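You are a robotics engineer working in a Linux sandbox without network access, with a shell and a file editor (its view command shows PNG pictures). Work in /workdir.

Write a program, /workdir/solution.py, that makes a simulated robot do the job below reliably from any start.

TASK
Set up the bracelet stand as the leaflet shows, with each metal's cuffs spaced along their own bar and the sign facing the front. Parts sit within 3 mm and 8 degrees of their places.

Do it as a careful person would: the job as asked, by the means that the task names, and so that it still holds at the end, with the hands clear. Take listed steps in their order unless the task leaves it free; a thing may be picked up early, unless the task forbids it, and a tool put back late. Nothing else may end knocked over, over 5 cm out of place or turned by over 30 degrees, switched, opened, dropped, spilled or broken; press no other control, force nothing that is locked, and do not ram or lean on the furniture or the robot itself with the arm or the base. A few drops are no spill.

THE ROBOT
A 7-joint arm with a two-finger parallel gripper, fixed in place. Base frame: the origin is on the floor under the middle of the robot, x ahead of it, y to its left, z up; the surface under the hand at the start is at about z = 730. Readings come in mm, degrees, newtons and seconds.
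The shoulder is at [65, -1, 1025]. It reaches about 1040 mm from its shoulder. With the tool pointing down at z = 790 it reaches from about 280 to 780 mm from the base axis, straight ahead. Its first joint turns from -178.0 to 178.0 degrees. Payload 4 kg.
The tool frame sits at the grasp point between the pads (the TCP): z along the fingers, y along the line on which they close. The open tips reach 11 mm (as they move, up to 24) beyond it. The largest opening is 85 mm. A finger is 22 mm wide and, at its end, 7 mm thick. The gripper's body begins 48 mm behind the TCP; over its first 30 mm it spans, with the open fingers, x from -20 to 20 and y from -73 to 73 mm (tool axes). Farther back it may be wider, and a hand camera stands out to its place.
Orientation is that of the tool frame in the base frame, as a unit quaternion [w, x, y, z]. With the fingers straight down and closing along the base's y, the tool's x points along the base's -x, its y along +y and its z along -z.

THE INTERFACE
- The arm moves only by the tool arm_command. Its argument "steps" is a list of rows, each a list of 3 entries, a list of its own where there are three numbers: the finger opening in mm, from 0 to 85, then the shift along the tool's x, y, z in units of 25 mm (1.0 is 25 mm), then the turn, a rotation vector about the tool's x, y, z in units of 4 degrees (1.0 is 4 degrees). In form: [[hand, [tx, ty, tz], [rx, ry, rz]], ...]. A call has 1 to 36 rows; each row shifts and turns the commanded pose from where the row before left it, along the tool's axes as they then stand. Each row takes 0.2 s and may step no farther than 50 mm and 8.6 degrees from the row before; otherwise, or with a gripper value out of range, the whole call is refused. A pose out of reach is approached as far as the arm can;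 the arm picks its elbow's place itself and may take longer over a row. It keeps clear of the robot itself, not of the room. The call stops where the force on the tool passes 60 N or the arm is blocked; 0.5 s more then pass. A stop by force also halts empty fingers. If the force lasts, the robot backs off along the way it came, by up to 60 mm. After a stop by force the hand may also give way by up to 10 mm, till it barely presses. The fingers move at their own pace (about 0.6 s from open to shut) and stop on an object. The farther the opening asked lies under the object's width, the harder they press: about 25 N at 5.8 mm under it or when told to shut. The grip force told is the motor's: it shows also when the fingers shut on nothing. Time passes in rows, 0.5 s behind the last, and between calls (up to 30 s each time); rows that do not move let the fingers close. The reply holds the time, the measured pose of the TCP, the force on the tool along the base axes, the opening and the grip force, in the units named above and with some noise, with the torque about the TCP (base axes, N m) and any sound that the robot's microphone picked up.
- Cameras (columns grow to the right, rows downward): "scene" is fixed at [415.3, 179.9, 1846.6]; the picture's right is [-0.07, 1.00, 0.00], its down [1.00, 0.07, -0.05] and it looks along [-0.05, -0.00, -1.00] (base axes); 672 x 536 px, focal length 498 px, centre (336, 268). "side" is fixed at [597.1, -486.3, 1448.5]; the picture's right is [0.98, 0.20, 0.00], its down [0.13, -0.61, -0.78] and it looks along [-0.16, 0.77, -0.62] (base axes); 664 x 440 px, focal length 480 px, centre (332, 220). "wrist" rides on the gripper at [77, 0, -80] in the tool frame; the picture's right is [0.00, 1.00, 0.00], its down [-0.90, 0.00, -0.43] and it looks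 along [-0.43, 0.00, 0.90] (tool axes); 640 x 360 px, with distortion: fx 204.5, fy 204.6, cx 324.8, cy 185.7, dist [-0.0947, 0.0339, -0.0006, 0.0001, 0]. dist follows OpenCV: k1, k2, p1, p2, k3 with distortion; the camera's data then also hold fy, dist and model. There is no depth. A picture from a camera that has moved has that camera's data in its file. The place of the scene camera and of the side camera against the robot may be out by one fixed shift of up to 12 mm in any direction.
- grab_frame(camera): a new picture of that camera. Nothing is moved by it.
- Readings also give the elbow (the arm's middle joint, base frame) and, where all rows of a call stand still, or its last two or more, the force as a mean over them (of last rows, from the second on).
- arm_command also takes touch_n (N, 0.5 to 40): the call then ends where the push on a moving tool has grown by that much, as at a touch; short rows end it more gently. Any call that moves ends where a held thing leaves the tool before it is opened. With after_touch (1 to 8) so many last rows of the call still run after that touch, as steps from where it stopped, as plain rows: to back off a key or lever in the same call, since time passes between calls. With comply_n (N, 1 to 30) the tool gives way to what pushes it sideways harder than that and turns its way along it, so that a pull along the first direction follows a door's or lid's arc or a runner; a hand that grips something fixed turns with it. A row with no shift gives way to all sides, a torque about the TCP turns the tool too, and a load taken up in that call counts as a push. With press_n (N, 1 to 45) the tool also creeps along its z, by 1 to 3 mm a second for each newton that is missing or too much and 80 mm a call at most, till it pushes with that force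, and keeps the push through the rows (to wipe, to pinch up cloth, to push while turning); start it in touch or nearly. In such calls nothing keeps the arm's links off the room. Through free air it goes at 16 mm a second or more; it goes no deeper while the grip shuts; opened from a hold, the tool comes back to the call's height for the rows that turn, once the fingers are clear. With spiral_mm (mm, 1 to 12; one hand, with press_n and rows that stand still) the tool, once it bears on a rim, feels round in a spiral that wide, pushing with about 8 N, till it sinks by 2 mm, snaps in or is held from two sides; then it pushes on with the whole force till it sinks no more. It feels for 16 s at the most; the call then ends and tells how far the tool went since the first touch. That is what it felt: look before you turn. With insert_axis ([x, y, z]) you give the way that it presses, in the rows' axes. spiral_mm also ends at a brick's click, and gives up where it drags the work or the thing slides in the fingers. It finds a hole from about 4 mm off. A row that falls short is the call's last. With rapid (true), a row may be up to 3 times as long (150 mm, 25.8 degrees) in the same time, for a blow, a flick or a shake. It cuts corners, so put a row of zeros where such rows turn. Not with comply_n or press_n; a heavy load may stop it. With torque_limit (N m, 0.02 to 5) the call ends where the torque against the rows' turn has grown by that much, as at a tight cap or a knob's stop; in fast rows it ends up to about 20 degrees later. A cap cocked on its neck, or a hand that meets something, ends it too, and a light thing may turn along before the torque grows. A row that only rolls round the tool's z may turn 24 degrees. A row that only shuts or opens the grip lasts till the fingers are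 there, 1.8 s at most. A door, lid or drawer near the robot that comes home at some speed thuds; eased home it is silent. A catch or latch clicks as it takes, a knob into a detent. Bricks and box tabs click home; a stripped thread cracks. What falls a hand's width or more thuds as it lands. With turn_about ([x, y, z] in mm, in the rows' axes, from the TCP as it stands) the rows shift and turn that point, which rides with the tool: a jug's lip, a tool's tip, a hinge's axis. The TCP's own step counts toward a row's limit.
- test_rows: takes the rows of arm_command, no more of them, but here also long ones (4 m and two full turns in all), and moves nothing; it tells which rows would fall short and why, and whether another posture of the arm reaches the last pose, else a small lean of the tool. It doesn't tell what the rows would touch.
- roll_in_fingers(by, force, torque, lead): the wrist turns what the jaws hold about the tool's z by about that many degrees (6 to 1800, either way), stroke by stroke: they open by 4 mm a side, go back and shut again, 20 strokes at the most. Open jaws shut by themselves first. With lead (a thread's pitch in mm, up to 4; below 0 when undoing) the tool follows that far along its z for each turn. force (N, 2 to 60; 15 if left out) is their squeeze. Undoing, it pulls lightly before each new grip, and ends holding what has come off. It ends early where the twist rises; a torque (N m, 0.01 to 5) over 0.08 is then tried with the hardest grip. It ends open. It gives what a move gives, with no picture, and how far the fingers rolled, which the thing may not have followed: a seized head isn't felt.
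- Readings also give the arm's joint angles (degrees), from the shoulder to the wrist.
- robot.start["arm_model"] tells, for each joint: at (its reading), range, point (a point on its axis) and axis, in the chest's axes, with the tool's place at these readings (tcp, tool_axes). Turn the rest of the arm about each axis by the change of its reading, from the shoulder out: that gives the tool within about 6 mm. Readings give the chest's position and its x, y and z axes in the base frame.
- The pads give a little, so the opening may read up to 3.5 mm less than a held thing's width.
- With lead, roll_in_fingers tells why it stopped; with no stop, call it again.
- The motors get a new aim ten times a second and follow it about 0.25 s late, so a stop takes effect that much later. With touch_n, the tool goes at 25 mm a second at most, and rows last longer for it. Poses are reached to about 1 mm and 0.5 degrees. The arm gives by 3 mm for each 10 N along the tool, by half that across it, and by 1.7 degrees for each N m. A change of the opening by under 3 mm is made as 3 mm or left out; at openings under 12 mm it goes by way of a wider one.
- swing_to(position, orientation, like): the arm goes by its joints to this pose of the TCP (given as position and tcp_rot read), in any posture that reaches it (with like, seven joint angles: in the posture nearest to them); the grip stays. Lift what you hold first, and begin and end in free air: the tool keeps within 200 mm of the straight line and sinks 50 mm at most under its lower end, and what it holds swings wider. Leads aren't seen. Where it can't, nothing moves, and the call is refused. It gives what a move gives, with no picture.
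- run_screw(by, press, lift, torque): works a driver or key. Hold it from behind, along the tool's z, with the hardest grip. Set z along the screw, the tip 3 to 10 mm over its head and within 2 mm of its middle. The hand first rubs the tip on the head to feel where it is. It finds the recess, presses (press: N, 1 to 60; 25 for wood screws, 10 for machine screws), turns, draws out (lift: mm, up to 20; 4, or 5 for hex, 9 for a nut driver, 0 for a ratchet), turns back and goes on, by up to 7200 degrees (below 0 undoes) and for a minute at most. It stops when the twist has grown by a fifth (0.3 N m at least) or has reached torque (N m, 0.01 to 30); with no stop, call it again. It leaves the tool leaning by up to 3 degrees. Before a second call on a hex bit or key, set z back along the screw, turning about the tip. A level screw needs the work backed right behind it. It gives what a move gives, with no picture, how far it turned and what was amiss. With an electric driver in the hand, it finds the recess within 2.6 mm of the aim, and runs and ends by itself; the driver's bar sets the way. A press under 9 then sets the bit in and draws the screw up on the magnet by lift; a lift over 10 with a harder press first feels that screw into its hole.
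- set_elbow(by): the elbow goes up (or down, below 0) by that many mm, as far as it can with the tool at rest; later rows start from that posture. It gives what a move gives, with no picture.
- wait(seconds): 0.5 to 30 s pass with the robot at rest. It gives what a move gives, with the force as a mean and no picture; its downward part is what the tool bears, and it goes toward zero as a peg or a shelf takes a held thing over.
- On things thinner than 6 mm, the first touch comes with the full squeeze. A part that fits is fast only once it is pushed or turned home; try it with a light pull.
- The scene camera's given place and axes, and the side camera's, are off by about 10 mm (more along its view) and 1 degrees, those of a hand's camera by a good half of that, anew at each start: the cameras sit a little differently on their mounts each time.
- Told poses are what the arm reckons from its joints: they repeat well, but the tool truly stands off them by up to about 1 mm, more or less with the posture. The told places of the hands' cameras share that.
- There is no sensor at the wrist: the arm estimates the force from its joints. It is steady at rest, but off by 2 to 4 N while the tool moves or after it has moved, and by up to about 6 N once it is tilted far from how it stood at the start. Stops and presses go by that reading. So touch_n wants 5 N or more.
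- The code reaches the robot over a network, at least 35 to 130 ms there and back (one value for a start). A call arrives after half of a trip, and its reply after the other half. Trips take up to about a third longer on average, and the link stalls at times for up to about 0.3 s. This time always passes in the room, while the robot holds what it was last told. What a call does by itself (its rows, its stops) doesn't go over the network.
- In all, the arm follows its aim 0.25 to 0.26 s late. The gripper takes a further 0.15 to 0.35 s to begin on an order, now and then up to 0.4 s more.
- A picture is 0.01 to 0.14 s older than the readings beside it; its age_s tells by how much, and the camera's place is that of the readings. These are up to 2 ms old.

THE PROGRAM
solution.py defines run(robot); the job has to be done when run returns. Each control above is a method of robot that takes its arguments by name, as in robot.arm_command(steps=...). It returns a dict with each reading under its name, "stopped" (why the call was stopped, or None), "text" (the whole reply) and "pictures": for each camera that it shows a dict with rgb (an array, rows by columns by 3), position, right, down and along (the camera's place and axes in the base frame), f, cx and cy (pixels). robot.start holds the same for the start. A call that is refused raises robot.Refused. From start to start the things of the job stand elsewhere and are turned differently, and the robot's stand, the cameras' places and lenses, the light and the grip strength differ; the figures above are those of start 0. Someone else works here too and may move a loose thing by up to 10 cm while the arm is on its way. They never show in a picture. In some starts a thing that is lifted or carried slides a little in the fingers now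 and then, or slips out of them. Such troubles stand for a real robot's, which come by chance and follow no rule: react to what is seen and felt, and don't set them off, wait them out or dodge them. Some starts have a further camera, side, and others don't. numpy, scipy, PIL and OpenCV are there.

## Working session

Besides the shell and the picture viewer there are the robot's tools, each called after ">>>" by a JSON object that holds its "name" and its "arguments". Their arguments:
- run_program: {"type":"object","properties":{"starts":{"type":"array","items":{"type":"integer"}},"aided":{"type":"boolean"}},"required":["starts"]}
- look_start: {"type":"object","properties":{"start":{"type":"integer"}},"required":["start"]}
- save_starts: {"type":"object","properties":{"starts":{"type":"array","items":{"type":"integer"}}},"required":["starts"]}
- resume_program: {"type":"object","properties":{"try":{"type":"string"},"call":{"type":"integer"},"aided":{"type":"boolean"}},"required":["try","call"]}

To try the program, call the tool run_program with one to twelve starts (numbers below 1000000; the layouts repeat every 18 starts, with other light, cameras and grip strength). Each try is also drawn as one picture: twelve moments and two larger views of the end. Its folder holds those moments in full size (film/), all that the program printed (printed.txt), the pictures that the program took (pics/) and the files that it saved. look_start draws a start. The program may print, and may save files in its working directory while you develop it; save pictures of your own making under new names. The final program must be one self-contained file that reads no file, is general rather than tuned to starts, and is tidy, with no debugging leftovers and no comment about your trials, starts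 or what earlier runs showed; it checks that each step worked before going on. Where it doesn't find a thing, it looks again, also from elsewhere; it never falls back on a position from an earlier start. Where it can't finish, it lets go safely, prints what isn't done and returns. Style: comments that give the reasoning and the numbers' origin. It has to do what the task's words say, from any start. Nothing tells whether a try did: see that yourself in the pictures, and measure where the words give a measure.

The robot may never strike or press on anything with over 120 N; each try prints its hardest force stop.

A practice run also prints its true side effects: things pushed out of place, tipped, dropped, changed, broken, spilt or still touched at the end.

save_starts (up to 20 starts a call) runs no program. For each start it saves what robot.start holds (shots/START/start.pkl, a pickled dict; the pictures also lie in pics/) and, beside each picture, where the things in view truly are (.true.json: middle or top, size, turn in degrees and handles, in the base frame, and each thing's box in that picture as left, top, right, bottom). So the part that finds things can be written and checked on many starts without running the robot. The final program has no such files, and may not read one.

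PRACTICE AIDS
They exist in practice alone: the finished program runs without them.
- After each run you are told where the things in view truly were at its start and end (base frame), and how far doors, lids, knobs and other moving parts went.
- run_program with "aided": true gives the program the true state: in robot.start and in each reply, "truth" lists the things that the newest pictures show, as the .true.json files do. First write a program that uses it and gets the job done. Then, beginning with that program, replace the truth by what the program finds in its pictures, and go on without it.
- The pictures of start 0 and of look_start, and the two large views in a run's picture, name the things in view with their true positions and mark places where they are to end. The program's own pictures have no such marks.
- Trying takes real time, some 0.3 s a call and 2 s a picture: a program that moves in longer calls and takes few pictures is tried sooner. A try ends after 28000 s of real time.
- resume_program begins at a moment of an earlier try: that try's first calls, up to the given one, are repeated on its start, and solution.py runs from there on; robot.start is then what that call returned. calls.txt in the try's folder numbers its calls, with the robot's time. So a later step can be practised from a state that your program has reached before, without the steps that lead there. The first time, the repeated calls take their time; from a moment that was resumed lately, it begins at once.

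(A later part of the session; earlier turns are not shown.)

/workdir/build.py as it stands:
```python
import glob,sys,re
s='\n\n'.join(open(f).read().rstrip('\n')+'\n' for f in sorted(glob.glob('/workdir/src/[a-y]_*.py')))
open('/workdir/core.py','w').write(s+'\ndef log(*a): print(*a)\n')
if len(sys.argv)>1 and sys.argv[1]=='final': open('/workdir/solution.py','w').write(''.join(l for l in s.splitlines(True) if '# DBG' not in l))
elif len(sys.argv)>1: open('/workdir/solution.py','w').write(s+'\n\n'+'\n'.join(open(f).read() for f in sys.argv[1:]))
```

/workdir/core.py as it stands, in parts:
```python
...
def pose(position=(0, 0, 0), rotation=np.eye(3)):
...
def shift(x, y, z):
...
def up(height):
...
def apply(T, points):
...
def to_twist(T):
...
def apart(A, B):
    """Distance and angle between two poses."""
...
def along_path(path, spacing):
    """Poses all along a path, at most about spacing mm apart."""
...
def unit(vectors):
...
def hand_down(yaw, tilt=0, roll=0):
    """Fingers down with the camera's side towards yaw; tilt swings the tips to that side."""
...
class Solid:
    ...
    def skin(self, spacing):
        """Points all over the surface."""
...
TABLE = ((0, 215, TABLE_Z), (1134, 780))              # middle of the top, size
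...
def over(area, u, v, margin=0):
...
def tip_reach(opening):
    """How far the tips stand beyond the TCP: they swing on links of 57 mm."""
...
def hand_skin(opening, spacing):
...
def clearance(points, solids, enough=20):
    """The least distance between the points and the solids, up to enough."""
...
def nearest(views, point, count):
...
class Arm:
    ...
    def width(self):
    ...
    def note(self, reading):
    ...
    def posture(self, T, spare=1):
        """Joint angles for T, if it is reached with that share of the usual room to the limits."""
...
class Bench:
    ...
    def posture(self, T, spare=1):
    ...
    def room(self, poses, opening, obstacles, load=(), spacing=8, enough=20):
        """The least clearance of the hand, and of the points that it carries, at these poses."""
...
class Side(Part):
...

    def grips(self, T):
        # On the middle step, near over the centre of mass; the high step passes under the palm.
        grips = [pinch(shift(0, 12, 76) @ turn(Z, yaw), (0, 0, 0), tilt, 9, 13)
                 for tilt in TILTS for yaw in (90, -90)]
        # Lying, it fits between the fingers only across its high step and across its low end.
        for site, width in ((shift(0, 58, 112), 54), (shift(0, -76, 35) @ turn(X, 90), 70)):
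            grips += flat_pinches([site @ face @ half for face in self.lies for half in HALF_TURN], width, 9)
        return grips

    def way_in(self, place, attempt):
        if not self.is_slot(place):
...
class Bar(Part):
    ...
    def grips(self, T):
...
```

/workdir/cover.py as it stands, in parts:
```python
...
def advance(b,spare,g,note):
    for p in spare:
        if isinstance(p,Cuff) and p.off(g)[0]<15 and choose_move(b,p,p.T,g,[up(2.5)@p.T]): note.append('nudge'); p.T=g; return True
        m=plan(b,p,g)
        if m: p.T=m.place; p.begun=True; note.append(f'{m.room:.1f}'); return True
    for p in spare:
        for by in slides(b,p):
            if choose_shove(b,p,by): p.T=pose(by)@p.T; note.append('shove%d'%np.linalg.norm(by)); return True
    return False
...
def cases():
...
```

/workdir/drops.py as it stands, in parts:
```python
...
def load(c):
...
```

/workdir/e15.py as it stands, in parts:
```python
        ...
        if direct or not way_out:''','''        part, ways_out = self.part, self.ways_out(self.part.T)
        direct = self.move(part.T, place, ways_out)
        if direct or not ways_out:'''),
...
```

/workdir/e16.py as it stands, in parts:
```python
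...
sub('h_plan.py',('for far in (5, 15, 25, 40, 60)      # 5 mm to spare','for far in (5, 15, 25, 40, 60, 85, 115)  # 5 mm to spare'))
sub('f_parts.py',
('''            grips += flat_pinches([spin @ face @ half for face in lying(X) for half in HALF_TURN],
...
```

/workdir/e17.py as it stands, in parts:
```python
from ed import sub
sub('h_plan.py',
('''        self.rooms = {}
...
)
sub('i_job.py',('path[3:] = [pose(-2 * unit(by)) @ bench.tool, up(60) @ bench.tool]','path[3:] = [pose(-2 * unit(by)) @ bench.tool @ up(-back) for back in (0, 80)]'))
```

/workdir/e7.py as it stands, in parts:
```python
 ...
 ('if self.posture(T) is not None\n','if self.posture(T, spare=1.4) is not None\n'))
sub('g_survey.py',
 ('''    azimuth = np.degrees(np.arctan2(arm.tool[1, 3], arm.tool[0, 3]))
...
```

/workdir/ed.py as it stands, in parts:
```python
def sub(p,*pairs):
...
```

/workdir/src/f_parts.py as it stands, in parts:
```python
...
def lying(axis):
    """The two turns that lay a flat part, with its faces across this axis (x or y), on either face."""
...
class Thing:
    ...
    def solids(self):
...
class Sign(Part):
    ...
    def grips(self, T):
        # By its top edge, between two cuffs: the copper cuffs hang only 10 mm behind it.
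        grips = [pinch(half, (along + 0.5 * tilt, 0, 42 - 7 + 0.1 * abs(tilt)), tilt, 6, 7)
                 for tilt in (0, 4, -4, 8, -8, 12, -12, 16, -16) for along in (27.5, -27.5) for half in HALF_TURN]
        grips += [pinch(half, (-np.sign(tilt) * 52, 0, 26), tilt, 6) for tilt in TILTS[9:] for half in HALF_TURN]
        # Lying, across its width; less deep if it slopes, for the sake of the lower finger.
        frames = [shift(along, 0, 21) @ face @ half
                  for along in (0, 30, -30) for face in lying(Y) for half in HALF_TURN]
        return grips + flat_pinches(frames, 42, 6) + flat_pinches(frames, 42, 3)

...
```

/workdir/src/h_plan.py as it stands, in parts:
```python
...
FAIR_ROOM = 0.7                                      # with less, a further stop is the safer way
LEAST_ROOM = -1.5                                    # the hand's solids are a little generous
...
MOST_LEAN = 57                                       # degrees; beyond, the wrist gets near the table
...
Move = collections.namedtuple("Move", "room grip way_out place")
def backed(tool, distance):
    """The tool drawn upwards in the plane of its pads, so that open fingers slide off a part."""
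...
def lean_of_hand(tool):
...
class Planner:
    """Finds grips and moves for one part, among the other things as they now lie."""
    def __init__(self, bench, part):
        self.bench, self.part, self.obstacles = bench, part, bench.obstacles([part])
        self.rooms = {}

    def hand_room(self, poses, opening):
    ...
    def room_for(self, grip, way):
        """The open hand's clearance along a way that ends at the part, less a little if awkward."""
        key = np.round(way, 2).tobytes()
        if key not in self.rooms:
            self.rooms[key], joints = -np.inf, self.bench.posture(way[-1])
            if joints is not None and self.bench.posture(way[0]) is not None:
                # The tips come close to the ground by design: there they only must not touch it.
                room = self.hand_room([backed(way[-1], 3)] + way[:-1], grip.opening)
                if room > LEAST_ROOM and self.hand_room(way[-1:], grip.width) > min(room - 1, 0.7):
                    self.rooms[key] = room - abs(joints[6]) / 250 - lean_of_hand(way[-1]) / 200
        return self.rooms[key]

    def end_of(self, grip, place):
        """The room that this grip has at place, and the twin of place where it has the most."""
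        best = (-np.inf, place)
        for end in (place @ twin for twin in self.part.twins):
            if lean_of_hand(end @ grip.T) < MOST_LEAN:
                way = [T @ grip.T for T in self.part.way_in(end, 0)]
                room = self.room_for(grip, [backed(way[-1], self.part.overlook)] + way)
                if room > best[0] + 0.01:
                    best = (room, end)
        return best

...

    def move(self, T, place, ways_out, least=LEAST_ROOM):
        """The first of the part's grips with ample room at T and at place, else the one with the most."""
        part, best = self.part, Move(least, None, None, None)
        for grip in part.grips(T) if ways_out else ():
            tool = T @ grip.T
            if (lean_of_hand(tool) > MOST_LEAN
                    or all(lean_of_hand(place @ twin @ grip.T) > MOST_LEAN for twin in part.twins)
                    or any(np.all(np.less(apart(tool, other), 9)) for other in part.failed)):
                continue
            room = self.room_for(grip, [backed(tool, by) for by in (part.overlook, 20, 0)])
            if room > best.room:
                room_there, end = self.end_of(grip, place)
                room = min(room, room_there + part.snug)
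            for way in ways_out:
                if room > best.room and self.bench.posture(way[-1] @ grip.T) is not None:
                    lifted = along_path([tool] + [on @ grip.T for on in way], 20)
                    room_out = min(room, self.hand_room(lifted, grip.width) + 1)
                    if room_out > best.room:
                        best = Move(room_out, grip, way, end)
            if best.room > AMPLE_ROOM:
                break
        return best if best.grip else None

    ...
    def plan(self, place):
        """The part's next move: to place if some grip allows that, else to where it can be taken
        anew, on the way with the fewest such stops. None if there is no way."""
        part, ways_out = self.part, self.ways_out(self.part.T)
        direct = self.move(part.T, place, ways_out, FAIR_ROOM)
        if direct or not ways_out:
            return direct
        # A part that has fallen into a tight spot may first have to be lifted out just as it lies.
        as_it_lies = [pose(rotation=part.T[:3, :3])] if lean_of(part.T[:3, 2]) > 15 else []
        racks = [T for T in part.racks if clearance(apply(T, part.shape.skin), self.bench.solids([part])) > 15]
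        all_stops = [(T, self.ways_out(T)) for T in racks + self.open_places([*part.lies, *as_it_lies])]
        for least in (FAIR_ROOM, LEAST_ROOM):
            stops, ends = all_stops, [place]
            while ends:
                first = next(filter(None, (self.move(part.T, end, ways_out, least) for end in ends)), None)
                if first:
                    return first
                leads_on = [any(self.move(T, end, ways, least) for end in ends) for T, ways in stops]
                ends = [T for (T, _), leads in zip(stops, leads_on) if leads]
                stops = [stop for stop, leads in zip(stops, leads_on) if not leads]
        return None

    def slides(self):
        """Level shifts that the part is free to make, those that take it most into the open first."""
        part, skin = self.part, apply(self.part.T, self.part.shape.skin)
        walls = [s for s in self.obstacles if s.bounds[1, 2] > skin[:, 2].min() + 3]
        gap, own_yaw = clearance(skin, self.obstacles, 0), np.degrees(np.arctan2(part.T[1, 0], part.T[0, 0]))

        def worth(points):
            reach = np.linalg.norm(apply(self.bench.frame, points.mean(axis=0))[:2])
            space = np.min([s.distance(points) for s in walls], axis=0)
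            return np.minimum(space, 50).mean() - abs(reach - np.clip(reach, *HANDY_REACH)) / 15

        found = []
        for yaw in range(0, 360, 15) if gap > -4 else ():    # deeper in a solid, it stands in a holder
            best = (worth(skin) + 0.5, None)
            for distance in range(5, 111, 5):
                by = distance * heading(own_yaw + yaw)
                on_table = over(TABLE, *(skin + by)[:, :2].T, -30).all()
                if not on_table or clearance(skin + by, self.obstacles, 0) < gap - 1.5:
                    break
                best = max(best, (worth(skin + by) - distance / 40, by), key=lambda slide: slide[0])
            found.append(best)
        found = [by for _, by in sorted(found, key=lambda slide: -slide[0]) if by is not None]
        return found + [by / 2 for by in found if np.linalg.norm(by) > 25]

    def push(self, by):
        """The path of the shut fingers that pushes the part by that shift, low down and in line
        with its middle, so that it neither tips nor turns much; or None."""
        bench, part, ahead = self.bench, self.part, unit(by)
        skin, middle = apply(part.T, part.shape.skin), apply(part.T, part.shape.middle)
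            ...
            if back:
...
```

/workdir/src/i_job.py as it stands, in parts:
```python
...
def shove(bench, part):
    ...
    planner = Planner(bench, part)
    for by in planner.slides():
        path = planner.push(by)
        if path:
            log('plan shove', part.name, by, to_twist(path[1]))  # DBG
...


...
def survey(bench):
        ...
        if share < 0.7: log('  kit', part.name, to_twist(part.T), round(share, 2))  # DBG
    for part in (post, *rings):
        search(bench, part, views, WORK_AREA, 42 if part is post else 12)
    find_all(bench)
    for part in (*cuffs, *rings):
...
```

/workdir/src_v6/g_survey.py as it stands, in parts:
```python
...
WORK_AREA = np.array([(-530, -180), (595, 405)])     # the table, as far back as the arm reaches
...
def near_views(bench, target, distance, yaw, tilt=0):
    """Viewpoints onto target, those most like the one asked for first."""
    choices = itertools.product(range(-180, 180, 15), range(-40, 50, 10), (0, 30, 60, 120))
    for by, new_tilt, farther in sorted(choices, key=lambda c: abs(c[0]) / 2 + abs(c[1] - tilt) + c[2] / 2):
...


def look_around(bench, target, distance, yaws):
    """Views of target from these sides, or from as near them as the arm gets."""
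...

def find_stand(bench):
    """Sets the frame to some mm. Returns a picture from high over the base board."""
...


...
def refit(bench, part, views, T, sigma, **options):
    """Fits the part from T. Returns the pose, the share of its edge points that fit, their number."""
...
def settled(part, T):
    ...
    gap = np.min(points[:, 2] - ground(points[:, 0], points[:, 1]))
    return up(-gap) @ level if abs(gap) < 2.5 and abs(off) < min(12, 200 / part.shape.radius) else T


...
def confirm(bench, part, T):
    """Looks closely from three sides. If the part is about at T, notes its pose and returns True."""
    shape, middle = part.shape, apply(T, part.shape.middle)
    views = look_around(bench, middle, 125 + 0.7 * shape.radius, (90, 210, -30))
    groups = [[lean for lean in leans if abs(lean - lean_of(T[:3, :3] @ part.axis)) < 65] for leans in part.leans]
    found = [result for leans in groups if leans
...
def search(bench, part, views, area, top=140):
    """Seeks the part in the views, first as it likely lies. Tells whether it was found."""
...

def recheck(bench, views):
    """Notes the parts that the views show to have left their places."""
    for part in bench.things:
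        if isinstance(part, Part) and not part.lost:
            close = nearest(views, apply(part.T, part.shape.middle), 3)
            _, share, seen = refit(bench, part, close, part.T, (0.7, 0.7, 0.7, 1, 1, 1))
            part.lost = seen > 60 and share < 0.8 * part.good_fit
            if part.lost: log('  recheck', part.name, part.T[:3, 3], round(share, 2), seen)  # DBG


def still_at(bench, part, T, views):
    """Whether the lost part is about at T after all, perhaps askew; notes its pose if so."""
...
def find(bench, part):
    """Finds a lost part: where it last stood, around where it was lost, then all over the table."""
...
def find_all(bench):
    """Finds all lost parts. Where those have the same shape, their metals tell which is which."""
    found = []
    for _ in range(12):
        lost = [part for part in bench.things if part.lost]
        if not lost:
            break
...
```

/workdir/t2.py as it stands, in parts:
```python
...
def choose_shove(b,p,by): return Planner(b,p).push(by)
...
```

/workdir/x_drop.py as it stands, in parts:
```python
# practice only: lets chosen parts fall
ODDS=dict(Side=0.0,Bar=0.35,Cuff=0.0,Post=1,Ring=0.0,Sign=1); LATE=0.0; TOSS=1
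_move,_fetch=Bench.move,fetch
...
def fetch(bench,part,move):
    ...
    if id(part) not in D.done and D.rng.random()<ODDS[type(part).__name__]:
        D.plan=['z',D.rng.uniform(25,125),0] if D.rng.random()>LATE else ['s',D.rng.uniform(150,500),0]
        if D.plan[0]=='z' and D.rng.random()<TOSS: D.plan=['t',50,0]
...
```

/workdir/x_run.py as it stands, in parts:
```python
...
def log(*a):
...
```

```bash
cd /workdir && cat > e18.py <<'E'
from ed import sub
sub('h_plan.py',
('    def move(self, T, place, ways_out, least=LEAST_ROOM):\n        """The first of the part\'s grips with ample room at T and at place, else the one with the most."""\n',
 '''    def move(self, T, place, ways_out, tight=False):
        """The first of the part's grips with ample room at T and at place, else the one with the most.

        For a tight move the fingers open by only 2.5 mm a side, and may brush what is around.
        """
'''),
('part, best = self.part, Move(least, None, None, None)','part, best = self.part, Move(LEAST_ROOM if tight else FAIR_ROOM, None, None, None)'),
('''            tool = T @ grip.T
            if (lean''','''            tool, grip = T @ grip.T, grip._replace(opening=grip.width + 5) if tight else grip
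            if (lean'''),
('key = np.round(way, 2).tobytes()','key = (grip.opening, np.round(way, 2).tobytes())'),
('self.move(part.T, place, ways_out, FAIR_ROOM)','self.move(part.T, place, ways_out)'),
('for least in (FAIR_ROOM, LEAST_ROOM):','for tight in (False, True):'),
('ways_out, least) for end','ways_out, tight) for end'),('ways, least) for end','ways, tight) for end'),
('''        walls = [s for s in self.obstacles if s.bounds[1, 2] > skin[:, 2].min() + 3]
''','''        foot = min(skin[:, 2].mean(), skin[:, 2].min() + 9.5)        # what is lower hardly hinders a grip
        walls = [s for s in self.obstacles if s.bounds[1, 2] > foot]
'''),
)
E
export OMP_NUM_THREADS=1; python3 e18.py && python3 build.py dbg.py x_run.py && (timeout 500 python3 cover.py 2 51 121 69 139 160 174 188 1002 > v/c1.txt & timeout 500 python3 -m cProfile -o v/prof cover.py 107 275 > v/c2.txt; wait); cat v/c1.txt v/c2.txt; python3 -c "
import pstats; pstats.Stats('v/prof').sort_stats('cumtime').print_stats(22)" | grep core | cut -c1-120
```

```text
2 L 15  c [[353, 31, 17, 63, 1, 2]] 0.9 25s
51 L 6  c [[305, -68, 18, 41, 6, 23]] 0.0 24s
121 L 4 late c [[298, 129, 17, -57, 6, -13]] -0.6 4.7 | c [[281, 130, 17, -9, -1, -16]] 4.5 4.5 3.6 29s
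69 L 0  FAIL sign [[-238, -115, -9, 110, -1, -1]]  30s
139 L 7 late FAIL sign [[17, -122, -13, 105, 1, 2]]  27s
160 L 1 late FAIL sign [[-62, -120, -12, 105, 2, 2]]  30s
174 L 6 late FAIL sign [[-10, -122, -13, 104, -2, -3]]  26s
188 L 7 late c [[56, -62, 46, 0, 0, 9]] 0.8 | FAIL sign [[5, -159, -24, -72, -1, 0]]  51s
1002 L 8  p [[286, -44, -2, 64, 86, 46]] shove30 shove15 -0.5 2.4 39s
107 L 1  c [[387, 28, 18, -103, -11, 12]] -1.1 4.3 4.5 4.4 76s
275 L 3 late FAIL c [[275, 118, 7, -101, -42, -31]] 4.5 236s
        7    0.004    0.001  299.624   42.803 /workdir/core.py:1766(plan)
     2066    5.687    0.003  296.265    0.143 /workdir/core.py:1717(move)
     2269    0.008    0.000  262.203    0.116 /workdir/core.py:1783(<genexpr>)
     2066    2.147    0.001  163.686    0.079 /workdir/core.py:1246(grips)
  2664240   11.379    0.000  138.387    0.000 /workdir/core.py:1088(pinch)
 13570027   32.005    0.000  126.724    0.000 /workdir/core.py:47(turn)
    13414    5.369    0.000  125.373    0.009 /workdir/core.py:1093(flat_pinches)
  2667880   10.539    0.000  107.037    0.000 /workdir/core.py:105(hand_down)
   135677    0.377    0.000   88.257    0.001 /workdir/core.py:1674(room_for)
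    23817    0.055    0.000   62.898    0.003 /workdir/core.py:963(posture)
    23817    0.310    0.000   62.843    0.003 /workdir/core.py:788(posture)
    23817    5.835    0.000   62.251    0.003 /workdir/core.py:771(solve)
 21508994   23.887    0.000   60.102    0.000 /workdir/core.py:33(pose)
```

```bash
cd /workdir && cat > e19.py <<'E'
from ed import sub
sub('h_plan.py',
('''        self.rooms = {}
''','''        self.rooms, self.grip_lists = {}, {}         # a search for stops asks for the same ones often
'''),
('''    def end_of(self, grip, place):''','''    def grips(self, T):
        """The part's grips at T from above, but for those that have failed there."""
        key = T.tobytes()
        if key not in self.grip_lists:
            self.grip_lists[key] = [
                grip for grip in self.part.grips(T) if lean_of_hand(T @ grip.T) < MOST_LEAN
                and not any(max(apart(T @ grip.T, other)) < 9 for other in self.part.failed)]
        return self.grip_lists[key]

    def end_of(self, grip, place):'''),
(('''        for grip in part.grips(T) if ways_out else ():''','''            room = self.room_for(grip, [backed(tool, by)'''),
'''        ups = np.array([(place @ twin)[2, :3] for twin in part.twins])
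        for grip in self.grips(T) if ways_out else ():
            if np.min(ups @ grip.T[:3, 2]) > -np.cos(np.radians(MOST_LEAN)):
                continue
            tool, grip = T @ grip.T, grip._replace(opening=grip.width + 5) if tight else grip
'''),
)
E
cat > t45.py <<'E'
from cover import *
C=cases()
for n in map(int,sys.argv[1:]):
    c=C[n]; b,parts,goals=load(c); k=c['k']; p,g=parts[k],goals[k]; P=Planner(b,p); t=time.time()
    print('case',n,to_twist(p.T),'gap',clearance(apply(p.T,p.shape.skin),P.obstacles,0))
    res=[]
    for gr in P.grips(p.T):
        tool=p.T@gr.T; w=[backed(tool,by) for by in (p.overlook,20,3)]
        res.append((round(P.hand_room(w,gr.width+5),1),round(P.hand_room([tool],gr.width),1),gr.width,round(lean_of_hand(tool)),b.posture(tool) is not None))
    print([tuple(map(float,r)) for r in sorted(res,reverse=True)[:5]])
    print([(by.round().tolist(),P.push(by) is not None) for by in P.slides()[:8]],round(time.time()-t))
E
export OMP_NUM_THREADS=1; python3 e19.py && python3 build.py dbg.py x_run.py && python3 t45.py 69 139 188 275 86; python3 show.py 69 139 188 86
```

```text
case 69 [-238.  -115.4   -9.5  110.    -0.5   -0.8] gap -0.00028057085630806
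[(3.5, 0.3, 42.0, 22.0, 1.0), (3.5, 0.3, 42.0, 22.0, 1.0), (3.4, 0.6, 42.0, 22.0, 0.0), (3.4, 0.6, 42.0, 22.0, 0.0), (3.4, 0.5, 42.0, 27.0, 0.0)]
[] 1
case 139 [  17.3 -122.3  -12.9  104.6    1.4    1.8] gap -0.0006384749930674616
[(-0.2, -3.4, 42.0, 30.0, 0.0), (-0.2, -3.4, 42.0, 30.0, 0.0), (-0.2, -3.4, 42.0, 23.0, 0.0), (-0.2, -3.4, 42.0, 23.0, 0.0), (-0.3, -3.3, 42.0, 37.0, 0.0)]
[] 1
case 188 [   5.2 -158.6  -23.9  -72.4   -0.5    0.4] gap -0.0005350426495631666
[(-4.5, -3.2, 42.0, 25.0, 0.0), (-4.5, -3.2, 42.0, 25.0, 0.0), (-4.5, -3.2, 42.0, 20.0, 0.0), (-4.5, -3.2, 42.0, 20.0, 0.0), (-4.5, -3.3, 42.0, 31.0, 0.0)]
[] 1
case 275 [ 274.9  118.3    7.4 -101.   -42.1  -31.5] gap -0.001057856364525378
[(3.0, 1.2, 4.1, 33.0, 0.0), (3.0, 1.2, 4.1, 33.0, 0.0), (2.0, 0.5, 4.1, 31.0, 0.0), (2.0, 0.5, 4.1, 31.0, 0.0), (1.6, 0.8, 4.1, 37.0, 0.0)]
[([29.0, -47.0, 0.0], False), ([-2.0, 85.0, 0.0], False), ([19.0, 78.0, 0.0], False), ([16.0, -53.0, 0.0], False), ([47.0, -45.0, 0.0], False), ([41.0, 75.0, 0.0], False), ([69.0, 73.0, 0.0], False), ([75.0, -41.0, 0.0], False)] 7
case 86 [ 309.8  140.2   10.6 -112.6  100.6  -32.9] gap -0.0014456175997281662
[(5.0, 5.0, 4.1, 40.0, 0.0), (5.0, 5.0, 4.1, 40.0, 0.0), (-0.4, -0.6, 58.0, 46.0, 0.0), (-0.4, -0.6, 58.0, 46.0, 0.0), (-0.4, -0.6, 4.1, 48.0, 0.0)]
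[([-70.0, 56.0, 0.0], False), ([-41.0, 57.0, 0.0], False), ([-23.0, 61.0, 0.0], False), ([-8.0, 70.0, 0.0], False), ([11.0, 69.0, 0.0], False), ([30.0, 69.0, 0.0], False), ([-101.0, 44.0, 0.0], False), ([56.0, 70.0, 0.0], False)] 5
```

View /workdir/v/pic.png

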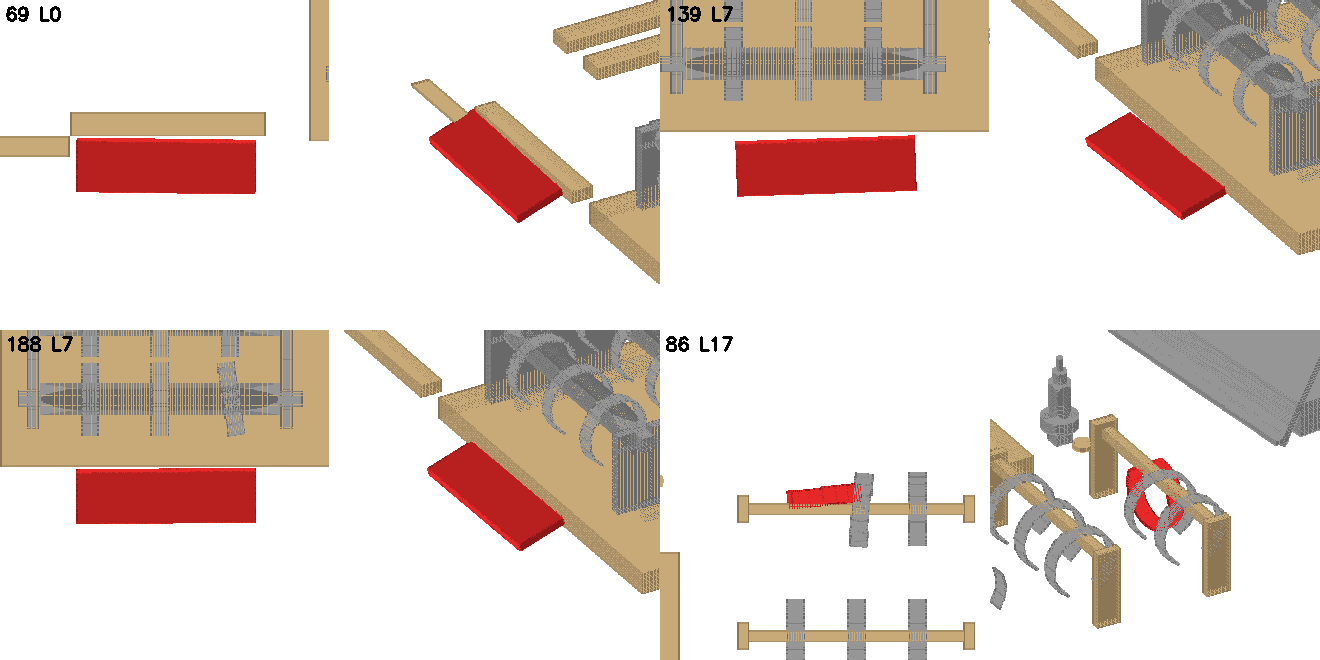

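```bash
cd /workdir && cat > e20.py <<'E'
from ed import sub
sub('h_plan.py',
('self.hand_room(way[-1:], grip.width) > min(room - 1, 0.7)','self.hand_room(way[-1:], grip.width) > min(room - 1, 0.2)'),
('''        found = []
        for yaw in range(0, 360, 15) if gap > -4 else ():''','''        found, rim = [], max(rim for rim in range(-30, 30, 2) if over(TABLE, *skin[:, :2].T, -rim - 2).all())
        for yaw in range(0, 360, 15) if gap > -4 else ():'''),
('range(5, 111, 5)','range(5, 201, 5)'),
('over(TABLE, *(skin + by)[:, :2].T, -30).all()','over(TABLE, *(skin + by)[:, :2].T, -rim).all()'),
('worth(skin + by) - distance / 40','worth(skin + by) - distance / 50'),
(('    def push(self, by):',None),'''    def push(self, by, beside=0):
        """The path of the shut fingers that pushes the part by that shift, or None. Low down and in
        line with its middle, it neither tips nor turns much; beside is a share of its half width."""
        bench, part, ahead, across = self.bench, self.part, unit(by), unit(np.cross(Z, by))
        skin = apply(part.T, part.shape.skin)
        aim = apply(part.T, part.shape.middle) + beside * np.ptp(skin @ across) / 2 * across
        heights = np.arange(skin[:, 2].min() + 4, skin[:, 2].max() - 2, 6)[:5]
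        for tilt, height, aside in itertools.product((0, 20, -20, 40, -40, 52, -52), heights, (90, -90, 0, 180)):
            yaw = np.degrees(np.arctan2(by[1], by[0])) + aside
            corner = 11 * np.sin(np.radians(abs(tilt)))      # the tips' lowest corner, under their middle
            tool = shift(*aim[:2], height + corner) @ hand_down(yaw, tilt) @ up(-tip_reach(0))
            hand = apply(tool, hand_skin(0, 4))
            hand = hand[hand[:, 2] < skin[:, 2].max() + 1]
            back = next((back for back in np.arange(part.shape.radius + 60, -20, -3)
                         if clearance(hand - back * ahead, part.solids(), 1) < 1), None)
            if back is not None:
                start, end = pose(-(back + 7) * ahead) @ tool, pose(by - back * ahead) @ tool
                off = pose(-6 * ahead) @ end
                path = [start @ up(-80), start, end, off, off @ up(-80)]
                if (self.hand_room(path, 0) > 1 and all(bench.posture(T) is not None for T in path)
                        and bench.room(along_path(path[:2], 10), 0, part.solids(), spacing=4) > 2
                        and self.hand_room(along_path(path, 10), 0) > 1):
                    return path
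        return None
'''))
sub('i_job.py',('''    for by in planner.slides():
        path = planner.push(by)
''','''    for beside, by in itertools.product((0, 0.7, -0.7), planner.slides()):
        path = planner.push(by, beside)
'''))
sub('f_parts.py',('for along in (0, 30, -30) for face in lying(Y)','for along in (0, 30, -30, 55, -55) for face in lying(Y)'))
E
python3 - <<'E'
s=open('/workdir/cover.py').read()
s=s.replace("""        for by in slides(b,p):
            if choose_shove(b,p,by): p.T=pose(by)@p.T; note.append('shove%d'%np.linalg.norm(by)); return True""","""        P=Planner(b,p)
        for beside,by in itertools.product((0,.7,-.7),P.slides()):
            if P.push(by,beside): p.T=pose(by)@p.T; note.append('shove%d'%np.linalg.norm(by)+'b'*(beside!=0)); return True""")
open('/workdir/cover.py','w').write(s)
E
export OMP_NUM_THREADS=1; python3 e20.py && python3 build.py dbg.py x_run.py && (timeout 550 python3 cover.py 69 139 160 174 188 27 167 1002 1003 > v/c1.txt & timeout 550 python3 cover.py 275 86 107 149 > v/c2.txt; wait); cat v/c1.txt v/c2.txt
```

```text
69 L 0  sign [[-238, -115, -9, 110, -1, -1]] 3.2 4.3 4.3 4.6 13s
139 L 7 late sign [[17, -122, -13, 105, 1, 2]] shove4b -0.4 4.2 4.6 28s
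160 L 1 late sign [[-62, -120, -12, 105, 2, 2]] shove60 4.2 4.3 2.6 4.7 34s
174 L 6 late sign [[-10, -122, -13, 104, -2, -3]] shove5b 1.1 4.4 4.2 4.5 31s
188 L 7 late c [[56, -62, 46, 0, 0, 9]] 0.8 | FAIL sign [[5, -159, -24, -72, -1, 0]] shove5b 66s
27 L 0  sign [[-247, -86, -15, -90, -3, 3]] -0.0 4.3 4.2 4.7 24s
167 L 13  sign [[-231, -88, -15, -90, 0, 0]] shove195 4.2 4.2 4.6 17s
1002 L 8  p [[286, -44, -2, 64, 86, 46]] shove30 shove15 -0.5 3.2 27s
1003 L 8  p [[297, -47, -1, -11, 103, -22]] shove24 shove14 -0.6 3.2 31s
275 L 3 late c [[275, 118, 7, -101, -42, -31]] 4.5 shove25b 0.8 4.2 4.4 124s
86 L 17  FAIL c [[310, 140, 11, -113, 101, -33]] 4.5 | c [[339, 129, 17, -5, -1, -5]] 4.5 4.4 4.4 66s
107 L 1  c [[387, 28, 18, -103, -11, 12]] -1.1 4.3 4.5 4.4 21s
149 L 5  FAIL c [[352, 358, 1, -144, 14, -4]]  19s
```

```bash
cd /workdir && sed -n 1,30p runs/020_start3/log.txt | cut -c1-200; grep -n -B3 -A6 "recheck" runs/020_start16/log.txt | cut -c1-170 | head -40
```

```text
[17] survey 0.94 [470.53 337.46 756.83   0.12  -0.02 -45.18] [ -4.06  -2.47 -13.07  -0.94   0.4    0.83]
[17]   kit sign [-237.71 -100.94  -20.38   -1.48   -0.13   -1.41] 0.47
[17]   search post (0,) [(12.0, 162.0, 19.0, 0.52), (-31.0, 132.0, 18.0, 0.12), (123.0, 172.0, 19.0, 0.09), (567.0, -123.0, 12.0, 0.04)]
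[24]   confirm post [ 11.97 162.17  -5.     0.     0.    97.05] 0.78 0.42 3 0.0
[24]   search ring (0,) [(-35.0, 130.0, -14.0, 0.61), (129.0, 175.0, -14.0, 0.5), (-262.0, -121.0, -2.0, 0.19), (-303.0, -120.0, 1.0, 0.18)]
[24]   confirm ring [-35.  130.  -13.8   0.    0.    0. ] 0.0 0.0 0 0.0
[24]   confirm ring [128.54 175.35 -13.8   -0.    -0.    -0.17] 0.0 0.0 0 -0.0
[24]   search ring (35, 60, 90) [(-34.0, 131.0, -17.0, 0.49), (128.0, 175.0, -15.0, 0.4), (-248.0, -122.0, -9.0, 0.32)]
[24]   confirm ring [-45.95 119.19 -23.87   0.     0.     0.  ] 0.0 0.0 0 -3.1
[24]   confirm ring [ 128.45  175.28  -15.11   18.11    6.44 -142.18] 0.0 0.0 0 -3.9
[24]   confirm ring [-247.5  -122.5    -9.     46.72   46.72  -80.93] 0.0 0.0 0 -2.6
[24]   confirm ring [-274.43 -133.4   -13.8     0.      0.      0.  ] 0.0 0.0 0 0.0
[24]   confirm ring [-314.92 -119.02  -11.1     0.      0.      0.  ] 0.0 0.0 0 -1.9
[24]   search ring (0,) [(-35.0, 130.0, -14.0, 0.61), (129.0, 175.0, -14.0, 0.5), (-262.0, -121.0, -2.0, 0.19), (-303.0, -120.0, 1.0, 0.18)]
[24]   confirm ring [-35.  130.  -13.8   0.    0.    0. ] 0.0 0.0 0 0.0
[24]   confirm ring [128.54 175.35 -13.8   -0.    -0.    -0.17] 0.0 0.0 0 -0.0
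[24]   search ring (35, 60, 90) [(-34.0, 131.0, -17.0, 0.49), (128.0, 175.0, -15.0, 0.4), (-248.0, -122.0, -9.0, 0.32)]
[24]   confirm ring [-45.95 119.19 -23.87   0.     0.     0.  ] 0.0 0.0 0 -3.1
[24]   confirm ring [ 128.45  175.28  -15.11   18.11    6.44 -142.18] 0.0 0.0 0 -3.9
[24]   confirm ring [-247.5  -122.5    -9.     46.72   46.72  -80.93] 0.0 0.0 0 -2.6
[24]   confirm ring [-274.43 -133.4   -13.8     0.      0.      0.  ] 0.0 0.0 0 0.0
[24]   confirm ring [-314.92 -119.02  -11.1     0.      0.      0.  ] 0.0 0.0 0 -1.9
[33]   stock 0.94 [ 0.12 -0.83 -0.14 -0.04  0.02 -0.08]
[33]   still at sign [(-237.0, -101.0, 3.0, 0.73), (-252.0, -117.0, 18.0, 0.17)]
[41]   confirm sign [-237.04 -101.04   24.18 -180.      0.1     0.23] 0.95 0.71 3 -4.3
[55]   search ring (0,) [(-34.0, 132.0, -16.0, 0.55), (129.0, 176.0, -15.0, 0.49)]
[66]   confirm ring [-34.28 131.23 -13.8   -0.    -0.    -0.55] 0.7 0.51 3 -0.0
[81]   search ring (0,) [(128.0, 176.0, -15.0, 0.44), (305.0, 252.0, -22.0, 0.11), (295.0, 150.0, -4.0, 0.08), (185.0, 88.0, -22.0, 0.07)]
[91]   confirm ring [128.05 174.36 -12.2  -15.52   2.42  -1.49] 0.54 0.41 3 -1.2
[91] metals [[0.52, 0.49], [0.51, 0.49], [0.5, 0.48], [0.25, 0.7], [0.25, 0.71], [0.24, 0.69], [0.09, 0.17], [0.09, 0.15], [0.08, 0.16], [-0.06, 0.76], [-0.14, 0.17]]
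327-[892]   search post (68, 80, 92, 104) [(70.0, -114.0, 12.0, 0.16), (-16.0, -129.0, -15.0, 0.08), (121.0, -129.0, -15.0, 0.08), (283.0, -98.0, -6.0, 0.07)]
328-[892]   search post (14, 28, 42, 56, 116, 130) [(160.0, 12.0, 37.0, 0.09), (74.0, -55.0, 26.0, 0.08), (-13.0, -95.0, 47.0, 0.08), (47.0, -98.0, 44.0, 0.07)]
329-[903]   confirm post [  46.09 -112.98   11.45   27.41   85.31   23.76] 0.33 0.07 3 -3.0
330:[903]   recheck brass cuff [-54.37  -0.11  75.78] 0.29 63
331-[928]   search post (0,) [(411.0, -49.0, 41.0, 0.11), (301.0, 33.0, 21.0, 0.1), (474.0, 14.0, 21.0, 0.08), (328.0, 149.0, 66.0, 0.08)]
332-[928]   search post (68, 80, 92, 104) [(-73.0, -177.0, -12.0, 0.15), (316.0, -87.0, -8.0, 0.08), (319.0, 160.0, -3.0, 0.05), (-41.0, 20.0, 27.0, 0.02)]
333-[928]   search post (14, 28, 42, 56, 116, 130) [(-39.0, 47.0, 29.0, 0.12), (-127.0, -169.0, -10.0, 0.09), (194.0, -46.0, 3.0, 0.04), (-135.0, -153.0, 6.0, 0.03)]
334-[948]   search post (0,) [(343.0, 22.0, 23.0, 0.06), (-122.0, -91.0, 35.0, 0.05), (409.0, 130.0, 24.0, 0.05), (331.0, 127.0, 36.0, 0.04)]
335-[948]   search post (68, 80, 92, 104) [(379.0, 128.0, -2.0, 0.11), (-61.0, -175.0, -14.0, 0.1), (206.0, 308.0, -11.0, 0.09), (260.0, 324.0, 3.0, 0.08)]
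336-[948]   search post (14, 28, 42, 56, 116, 130) [(-102.0, -118.0, 38.0, 0.19), (-120.0, -98.0, 58.0, 0.14), (-97.0, -153.0, 5.0, 0.08), (-220.0, -135.0, 22.0, 0.06)]
```

```bash
cd /workdir && cat > e21.py <<'E'
from ed import sub
sub('g_survey.py',
('range(-40, 50, 10), (0, 30, 60, 120))','range(-40, 50, 10), (0, 30, 60, 120, 180))'),
('abs(off) < min(12, 200 / part.shape.radius)','abs(off) < 200 / part.shape.radius'),
(('def recheck(bench, views):','def still_at'),'''def close_views(bench, part, T):
    return look_around(bench, apply(T, part.shape.middle), 125 + 0.7 * part.shape.radius, (90, 210, -30))


def recheck(bench, views):
    """Notes the parts that the views, and then closer ones, show to have left their places."""
    def is_gone(part, shown_in):
        _, share, seen = refit(bench, part, shown_in, part.T, (0.7, 0.7, 0.7, 1, 1, 1))
        if seen > 60 and share < 0.8 * part.good_fit: log('  recheck', part.name, part.T[:3, 3], round(share, 2), seen)  # DBG
        return seen > 60 and share < 0.8 * part.good_fit

    for part in bench.things:
        if isinstance(part, Part) and not part.lost:
            part.lost = (is_gone(part, nearest(views, apply(part.T, part.shape.middle), 3))
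                         and is_gone(part, close_views(bench, part, part.T) or views))


'''),
('''    shape, middle = part.shape, apply(T, part.shape.middle)
    views = look_around(bench, middle, 125 + 0.7 * shape.radius, (90, 210, -30))
''','''    shape, middle, views = part.shape, apply(T, part.shape.middle), close_views(bench, part, T)
'''),
('''        lost = [part for part in bench.things if part.lost]
''','''        lost = sorted((part for part in bench.things if part.lost), key=lambda part: -part.shape.radius)
'''),
('''    """Finds all lost parts. Where those have the same shape, their metals tell which is which."""''',
'''    """Finds all lost parts, the large ones first, as the hand has to stay over their height.

    Where they have the same shape, their metals tell which is which.
    """'''),
)
s=open('/workdir/src/g_survey.py').read()
i=s.index('def close_views'); j=s.index('def recheck'); blk=s[i:j]; s=s[:i]+s[j:]
s=s.replace('def find_stand',blk+'def find_stand'); open('/workdir/src/g_survey.py','w').write(s)
sub('i_job.py',
('''    for part in (post, *rings):
        search(bench, part, views, WORK_AREA, 42 if part is post else 12)
''','''    for part in bench.things:
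        if part.T is None:                           # post and rings may stand anywhere
            search(bench, part, views, WORK_AREA, 42 if part is post else 12)
        elif part.lost:
            find(bench, part)
'''))
E
python3 e21.py && python3 - <<'E'
s=open('/workdir/x_drop.py').read()
s=s.replace("ODDS=dict(Side=0.0,Bar=0.35,Cuff=0.0,Post=1,Ring=0.0,Sign=1); LATE=0.0; TOSS=1","ODDS=dict(Side=0.1,Bar=0.15,Cuff=0.3,Post=0.7,Ring=0.3,Sign=0.8); LATE=0.3; TOSS=0").replace("uniform(25,125),0]","uniform(25,180),0]").replace("uniform(150,500)","uniform(180,350)")
open('/workdir/x_drop.py','w').write(s)
E
python3 build.py dbg.py x_drop.py x_run.py && OMP_NUM_THREADS=1 python3 t6.py 3 11 && cat x_run.py
```

```text
3 s:4.8/10 s:4.8/10 b:4.7/0 b:4.7/0 b:4.7/0 c:4.5/0 c:4.5/0 c:4.9/5 c:4.5/0 c:4.5/0 c:4.8/10 c:4.5/0 c:4.5/0 c:4.8/15 p:4.8/0 r:4.8/10 r:4.7/10 sign:4.6/0 2
11 s:4.7/10 s:4.9/0 b:4.8/0 b:4.8/0 b:4.8/0 c:4.4/0 c:4.4/0 c:4.4/0 c:4.4/0 c:4.4/0 c:4.3/0 c:4.4/0 c:4.3/0 c:4.7/5 p:4.4/0 r:4.7/0 r:4.3/18 sign:3.8/8 2
LOG=[]
def log(*a):
    LOG.append(f'[{len(REC.log)-1}] '+' '.join(str(x) for x in a))
    open('log.txt','w').write('\n'.join(LOG)+'\n')
_run=run
def run(robot):
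    global REC
    REC=Recorder(robot)
    try: _run(REC)
    except Exception: traceback.print_exc(file=__import__('sys').stdout)
    REC.save()
```

>>> {"name": "run_program", "arguments": {"starts": [3,8,11,13]}}

```text
start 3: the program ran to its end; ended at 788 s after 360 calls; force stops 0; side effects: none; picture: runs/021_start3/film.png
truly, at the start (base frame, mm): stepped side middle [252.0, 654.0, 811.0], turned -45.0 degrees; stepped side middle [286.0, 620.0, 811.0], turned -45.0 degrees; velvet bar middle [316.0, 576.0, 751.0], turned 45.0 degrees; velvet bar middle [355.0, 537.0, 751.0], turned 45.0 degrees; velvet bar middle [394.0, 499.0, 751.0], turned 45.0 degrees; copper cuff middle [728.0, 122.0, 776.0], turned -45.0 degrees; copper cuff middle [623.0, 86.0, 776.0], turned -45.0 degrees; copper cuff middle [832.0, 159.0, 776.0], turned -45.0 degrees; brass cuff middle [691.0, 18.0, 776.0], turned -45.0 degrees; brass cuff middle [694.0, 156.0, 776.0], turned -45.0 degrees; brass cuff middle [798.0, 193.0, 776.0], turned -45.0 degrees; aluminium cuff middle [764.0, 227.0, 776.0], turned -45.0 degrees; aluminium cuff middle [762.0, 88.0, 776.0], turned -45.0 degrees; aluminium cuff middle [657.0, 52.0, 776.0], turned -45.0 degrees; shop sign middle [230.0, 433.0, 760.0], turned -45.0 degrees; ring post middle [593.0, 444.0, 776.0], turned 62.0 degrees
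truly, at the end (base frame, mm): stepped side middle [399.0, 409.0, 816.0], turned -45.0 degrees; stepped side middle [541.0, 267.0, 816.0], turned -45.0 degrees; velvet bar middle [513.0, 383.0, 878.0], turned -45.0 degrees; velvet bar middle [470.0, 338.0, 848.0], turned -45.0 degrees; velvet bar middle [426.0, 295.0, 818.0], turned 135.0 degrees; copper cuff middle [728.0, 122.0, 776.0], turned -45.0 degrees; copper cuff middle [623.0, 86.0, 776.0], turned -45.0 degrees; copper cuff middle [832.0, 159.0, 776.0], turned -45.0 degrees; brass cuff middle [691.0, 18.0, 776.0], turned -45.0 degrees; brass cuff middle [694.0, 156.0, 776.0], turned -45.0 degrees; brass cuff middle [798.0, 193.0, 776.0], turned -45.0 degrees; aluminium cuff middle [569.0, 327.0, 862.0], turned -60.0 degrees; aluminium cuff middle [513.0, 381.0, 865.0], turned -45.0 degrees; aluminium cuff middle [475.0, 421.0, 865.0], turned -44.0 degrees; shop sign middle [230.0, 433.0, 760.0], turned -45.0 degrees; ring post middle [593.0, 444.0, 776.0], turned 62.0 degrees
Trouble: the bar slipped out of the fingers.
Trouble: the aluminium cuff slipped out of the fingers.
Stopped: the aluminium cuff is nowhere to be seen.
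Not in place: aluminium cuff, brass cuff, brass cuff, brass cuff, copper cuff, copper cuff, copper cuff, post, brass ring, silver ring, sign.

start 8: the program ran to its end; ended at 1496 s after 756 calls; force stops 0; side effects: none; picture: runs/021_start8/film.png
truly, at the start (base frame, mm): stepped side middle [252.0, 513.0, 811.0], turned -45.0 degrees; stepped side middle [286.0, 479.0, 811.0], turned -45.0 degrees; velvet bar middle [316.0, 435.0, 751.0], turned 45.0 degrees; velvet bar middle [355.0, 396.0, 751.0], turned 45.0 degrees; velvet bar middle [394.0, 357.0, 751.0], turned 45.0 degrees; copper cuff middle [728.0, -19.0, 776.0], turned -45.0 degrees; copper cuff middle [623.0, -56.0, 776.0], turned -45.0 degrees; copper cuff middle [832.0, 18.0, 776.0], turned -45.0 degrees; brass cuff middle [691.0, -124.0, 776.0], turned -45.0 degrees; brass cuff middle [694.0, 15.0, 776.0], turned -45.0 degrees; brass cuff middle [798.0, 52.0, 776.0], turned -45.0 degrees; aluminium cuff middle [764.0, 86.0, 776.0], turned -45.0 degrees; aluminium cuff middle [762.0, -53.0, 776.0], turned -45.0 degrees; aluminium cuff middle [657.0, -90.0, 776.0], turned -45.0 degrees; shop sign middle [230.0, 292.0, 760.0], turned -45.0 degrees; ring post middle [631.0, 3.0, 776.0], turned 48.0 degrees
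truly, at the end (base frame, mm): stepped side middle [399.0, 268.0, 816.0], turned -45.0 degrees; stepped side middle [540.0, 126.0, 816.0], turned -45.0 degrees; velvet bar middle [514.0, 240.0, 878.0], turned 135.0 degrees; velvet bar middle [470.0, 197.0, 848.0], turned 135.0 degrees; velvet bar middle [425.0, 154.0, 818.0], turned -45.0 degrees; copper cuff middle [426.0, 154.0, 805.0], turned -45.0 degrees; copper cuff middle [386.0, 191.0, 805.0], turned -45.0 degrees; copper cuff middle [464.0, 115.0, 805.0], turned -45.0 degrees; brass cuff middle [431.0, 236.0, 835.0], turned -45.0 degrees; brass cuff middle [470.0, 198.0, 835.0], turned -45.0 degrees; brass cuff middle [508.0, 158.0, 835.0], turned -45.0 degrees; aluminium cuff middle [552.0, 201.0, 865.0], turned -45.0 degrees; aluminium cuff middle [514.0, 240.0, 865.0], turned -45.0 degrees; aluminium cuff middle [475.0, 280.0, 865.0], turned -45.0 degrees; shop sign middle [396.0, 123.0, 765.0], turned -45.0 degrees; ring post middle [555.0, 55.0, 782.0], turned -45.0 degrees
Trouble: the bar slipped out of the fingers.
Trouble: the bar is not where it was.
Trouble: the bar slipped out of the fingers.
Trouble: the aluminium cuff slipped out of the fingers.
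Trouble: the brass cuff slipped out of the fingers.
Trouble: the brass cuff slipped out of the fingers.
Trouble: the copper cuff slipped out of the fingers.
Trouble: the copper cuff slipped out of the fingers.
Trouble: the silver ring slipped out of the fingers.
Trouble: the sign slipped out of the fingers.
The stand is set up.

start 11: the program ran to its end; ended at 1491 s after 733 calls; force stops 0; side effects: none; picture: runs/021_start11/film.png
truly, at the start (base frame, mm): stepped side middle [441.0, 184.0, 811.0], turned -90.0 degrees; stepped side middle [441.0, 136.0, 811.0], turned -90.0 degrees; velvet bar middle [431.0, 84.0, 751.0], turned 0.0 degrees; velvet bar middle [431.0, 29.0, 751.0], turned 0.0 degrees; velvet bar middle [431.0, -26.0, 751.0], turned 0.0 degrees; copper cuff middle [401.0, -528.0, 776.0], turned -90.0 degrees; copper cuff middle [301.0, -480.0, 776.0], turned -90.0 degrees; copper cuff middle [501.0, -576.0, 776.0], turned -90.0 degrees; brass cuff middle [301.0, -576.0, 776.0], turned -90.0 degrees; brass cuff middle [401.0, -480.0, 776.0], turned -90.0 degrees; brass cuff middle [501.0, -528.0, 776.0], turned -90.0 degrees; aluminium cuff middle [501.0, -480.0, 776.0], turned -90.0 degrees; aluminium cuff middle [401.0, -576.0, 776.0], turned -90.0 degrees; aluminium cuff middle [301.0, -528.0, 776.0], turned -90.0 degrees; shop sign middle [269.0, 44.0, 760.0], turned -90.0 degrees; ring post middle [589.0, 3.0, 767.0], turned 102.0 degrees
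truly, at the end (base frame, mm): stepped side middle [370.0, -93.0, 816.0], turned -90.0 degrees; stepped side middle [371.0, -293.0, 816.0], turned -90.0 degrees; velvet bar middle [433.0, -192.0, 878.0], turned -90.0 degrees; velvet bar middle [370.0, -193.0, 848.0], turned -90.0 degrees; velvet bar middle [309.0, -192.0, 818.0], turned -90.0 degrees; copper cuff middle [308.0, -193.0, 805.0], turned -90.0 degrees; copper cuff middle [307.0, -138.0, 805.0], turned -90.0 degrees; copper cuff middle [309.0, -248.0, 805.0], turned -90.0 degrees; brass cuff middle [371.0, -139.0, 835.0], turned -92.0 degrees; brass cuff middle [372.0, -194.0, 835.0], turned -90.0 degrees; brass cuff middle [369.0, -248.0, 835.0], turned -90.0 degrees; aluminium cuff middle [433.0, -247.0, 865.0], turned -89.0 degrees; aluminium cuff middle [433.0, -193.0, 865.0], turned -90.0 degrees; aluminium cuff middle [432.0, -138.0, 865.0], turned -90.0 degrees; shop sign middle [269.0, 44.0, 760.0], turned -90.0 degrees; ring post middle [331.0, -353.0, 782.0], turned -90.0 degrees
Trouble: the bar slipped out of the fingers.
Trouble: the aluminium cuff slipped out of the fingers.
Trouble: the brass cuff slipped out of the fingers.
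Trouble: the copper cuff slipped out of the fingers.
Trouble: the post slipped out of the fingers.
Trouble: the brass ring slipped out of the fingers.
Stopped: the brass ring is nowhere to be seen.
Not in place: brass ring, silver ring, sign.

start 13: the program ran to its end; ended at 1295 s after 593 calls; force stops 0; side effects: none; picture: runs/021_start13/film.png
truly, at the start (base frame, mm): stepped side middle [491.0, 384.0, 811.0], turned -90.0 degrees; stepped side middle [491.0, 336.0, 811.0], turned -90.0 degrees; velvet bar middle [481.0, 284.0, 751.0], turned 0.0 degrees; velvet bar middle [481.0, 229.0, 751.0], turned 0.0 degrees; velvet bar middle [481.0, 174.0, 751.0], turned 0.0 degrees; copper cuff middle [451.0, -328.0, 776.0], turned -90.0 degrees; copper cuff middle [351.0, -280.0, 776.0], turned -90.0 degrees; copper cuff middle [551.0, -376.0, 776.0], turned -90.0 degrees; brass cuff middle [351.0, -376.0, 776.0], turned -90.0 degrees; brass cuff middle [451.0, -280.0, 776.0], turned -90.0 degrees; brass cuff middle [551.0, -328.0, 776.0], turned -90.0 degrees; aluminium cuff middle [551.0, -280.0, 776.0], turned -90.0 degrees; aluminium cuff middle [451.0, -376.0, 776.0], turned -90.0 degrees; aluminium cuff middle [351.0, -328.0, 776.0], turned -90.0 degrees; shop sign middle [319.0, 244.0, 760.0], turned -90.0 degrees; ring post middle [585.0, -73.0, 776.0], turned 81.0 degrees
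truly, at the end (base frame, mm): stepped side middle [420.0, 107.0, 816.0], turned -90.0 degrees; stepped side middle [420.0, -93.0, 816.0], turned -90.0 degrees; velvet bar middle [482.0, 7.0, 878.0], turned -90.0 degrees; velvet bar middle [421.0, 8.0, 848.0], turned -90.0 degrees; velvet bar middle [358.0, 6.0, 818.0], turned 90.0 degrees; copper cuff middle [451.0, -328.0, 776.0], turned -90.0 degrees; copper cuff middle [351.0, -280.0, 776.0], turned -90.0 degrees; copper cuff middle [551.0, -376.0, 776.0], turned -90.0 degrees; brass cuff middle [420.0, 63.0, 835.0], turned -90.0 degrees; brass cuff middle [472.0, 205.0, 745.0], turned 1.0 degrees; brass cuff middle [420.0, 8.0, 835.0], turned -89.0 degrees; aluminium cuff middle [484.0, -48.0, 865.0], turned -89.0 degrees; aluminium cuff middle [481.0, 8.0, 865.0], turned -90.0 degrees; aluminium cuff middle [481.0, 63.0, 865.0], turned -90.0 degrees; shop sign middle [319.0, 244.0, 760.0], turned -90.0 degrees; ring post middle [585.0, -73.0, 776.0], turned 81.0 degrees
Trouble: the aluminium cuff slipped out of the fingers.
Trouble: the aluminium cuff slipped out of the fingers.
Trouble: the brass cuff slipped out of the fingers.
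Trouble: the brass cuff slipped out of the fingers.
Stopped: there is no room to grip the brass cuff.
Not in place: brass cuff, copper cuff, copper cuff, copper cuff, post, brass ring, silver ring, sign.
```

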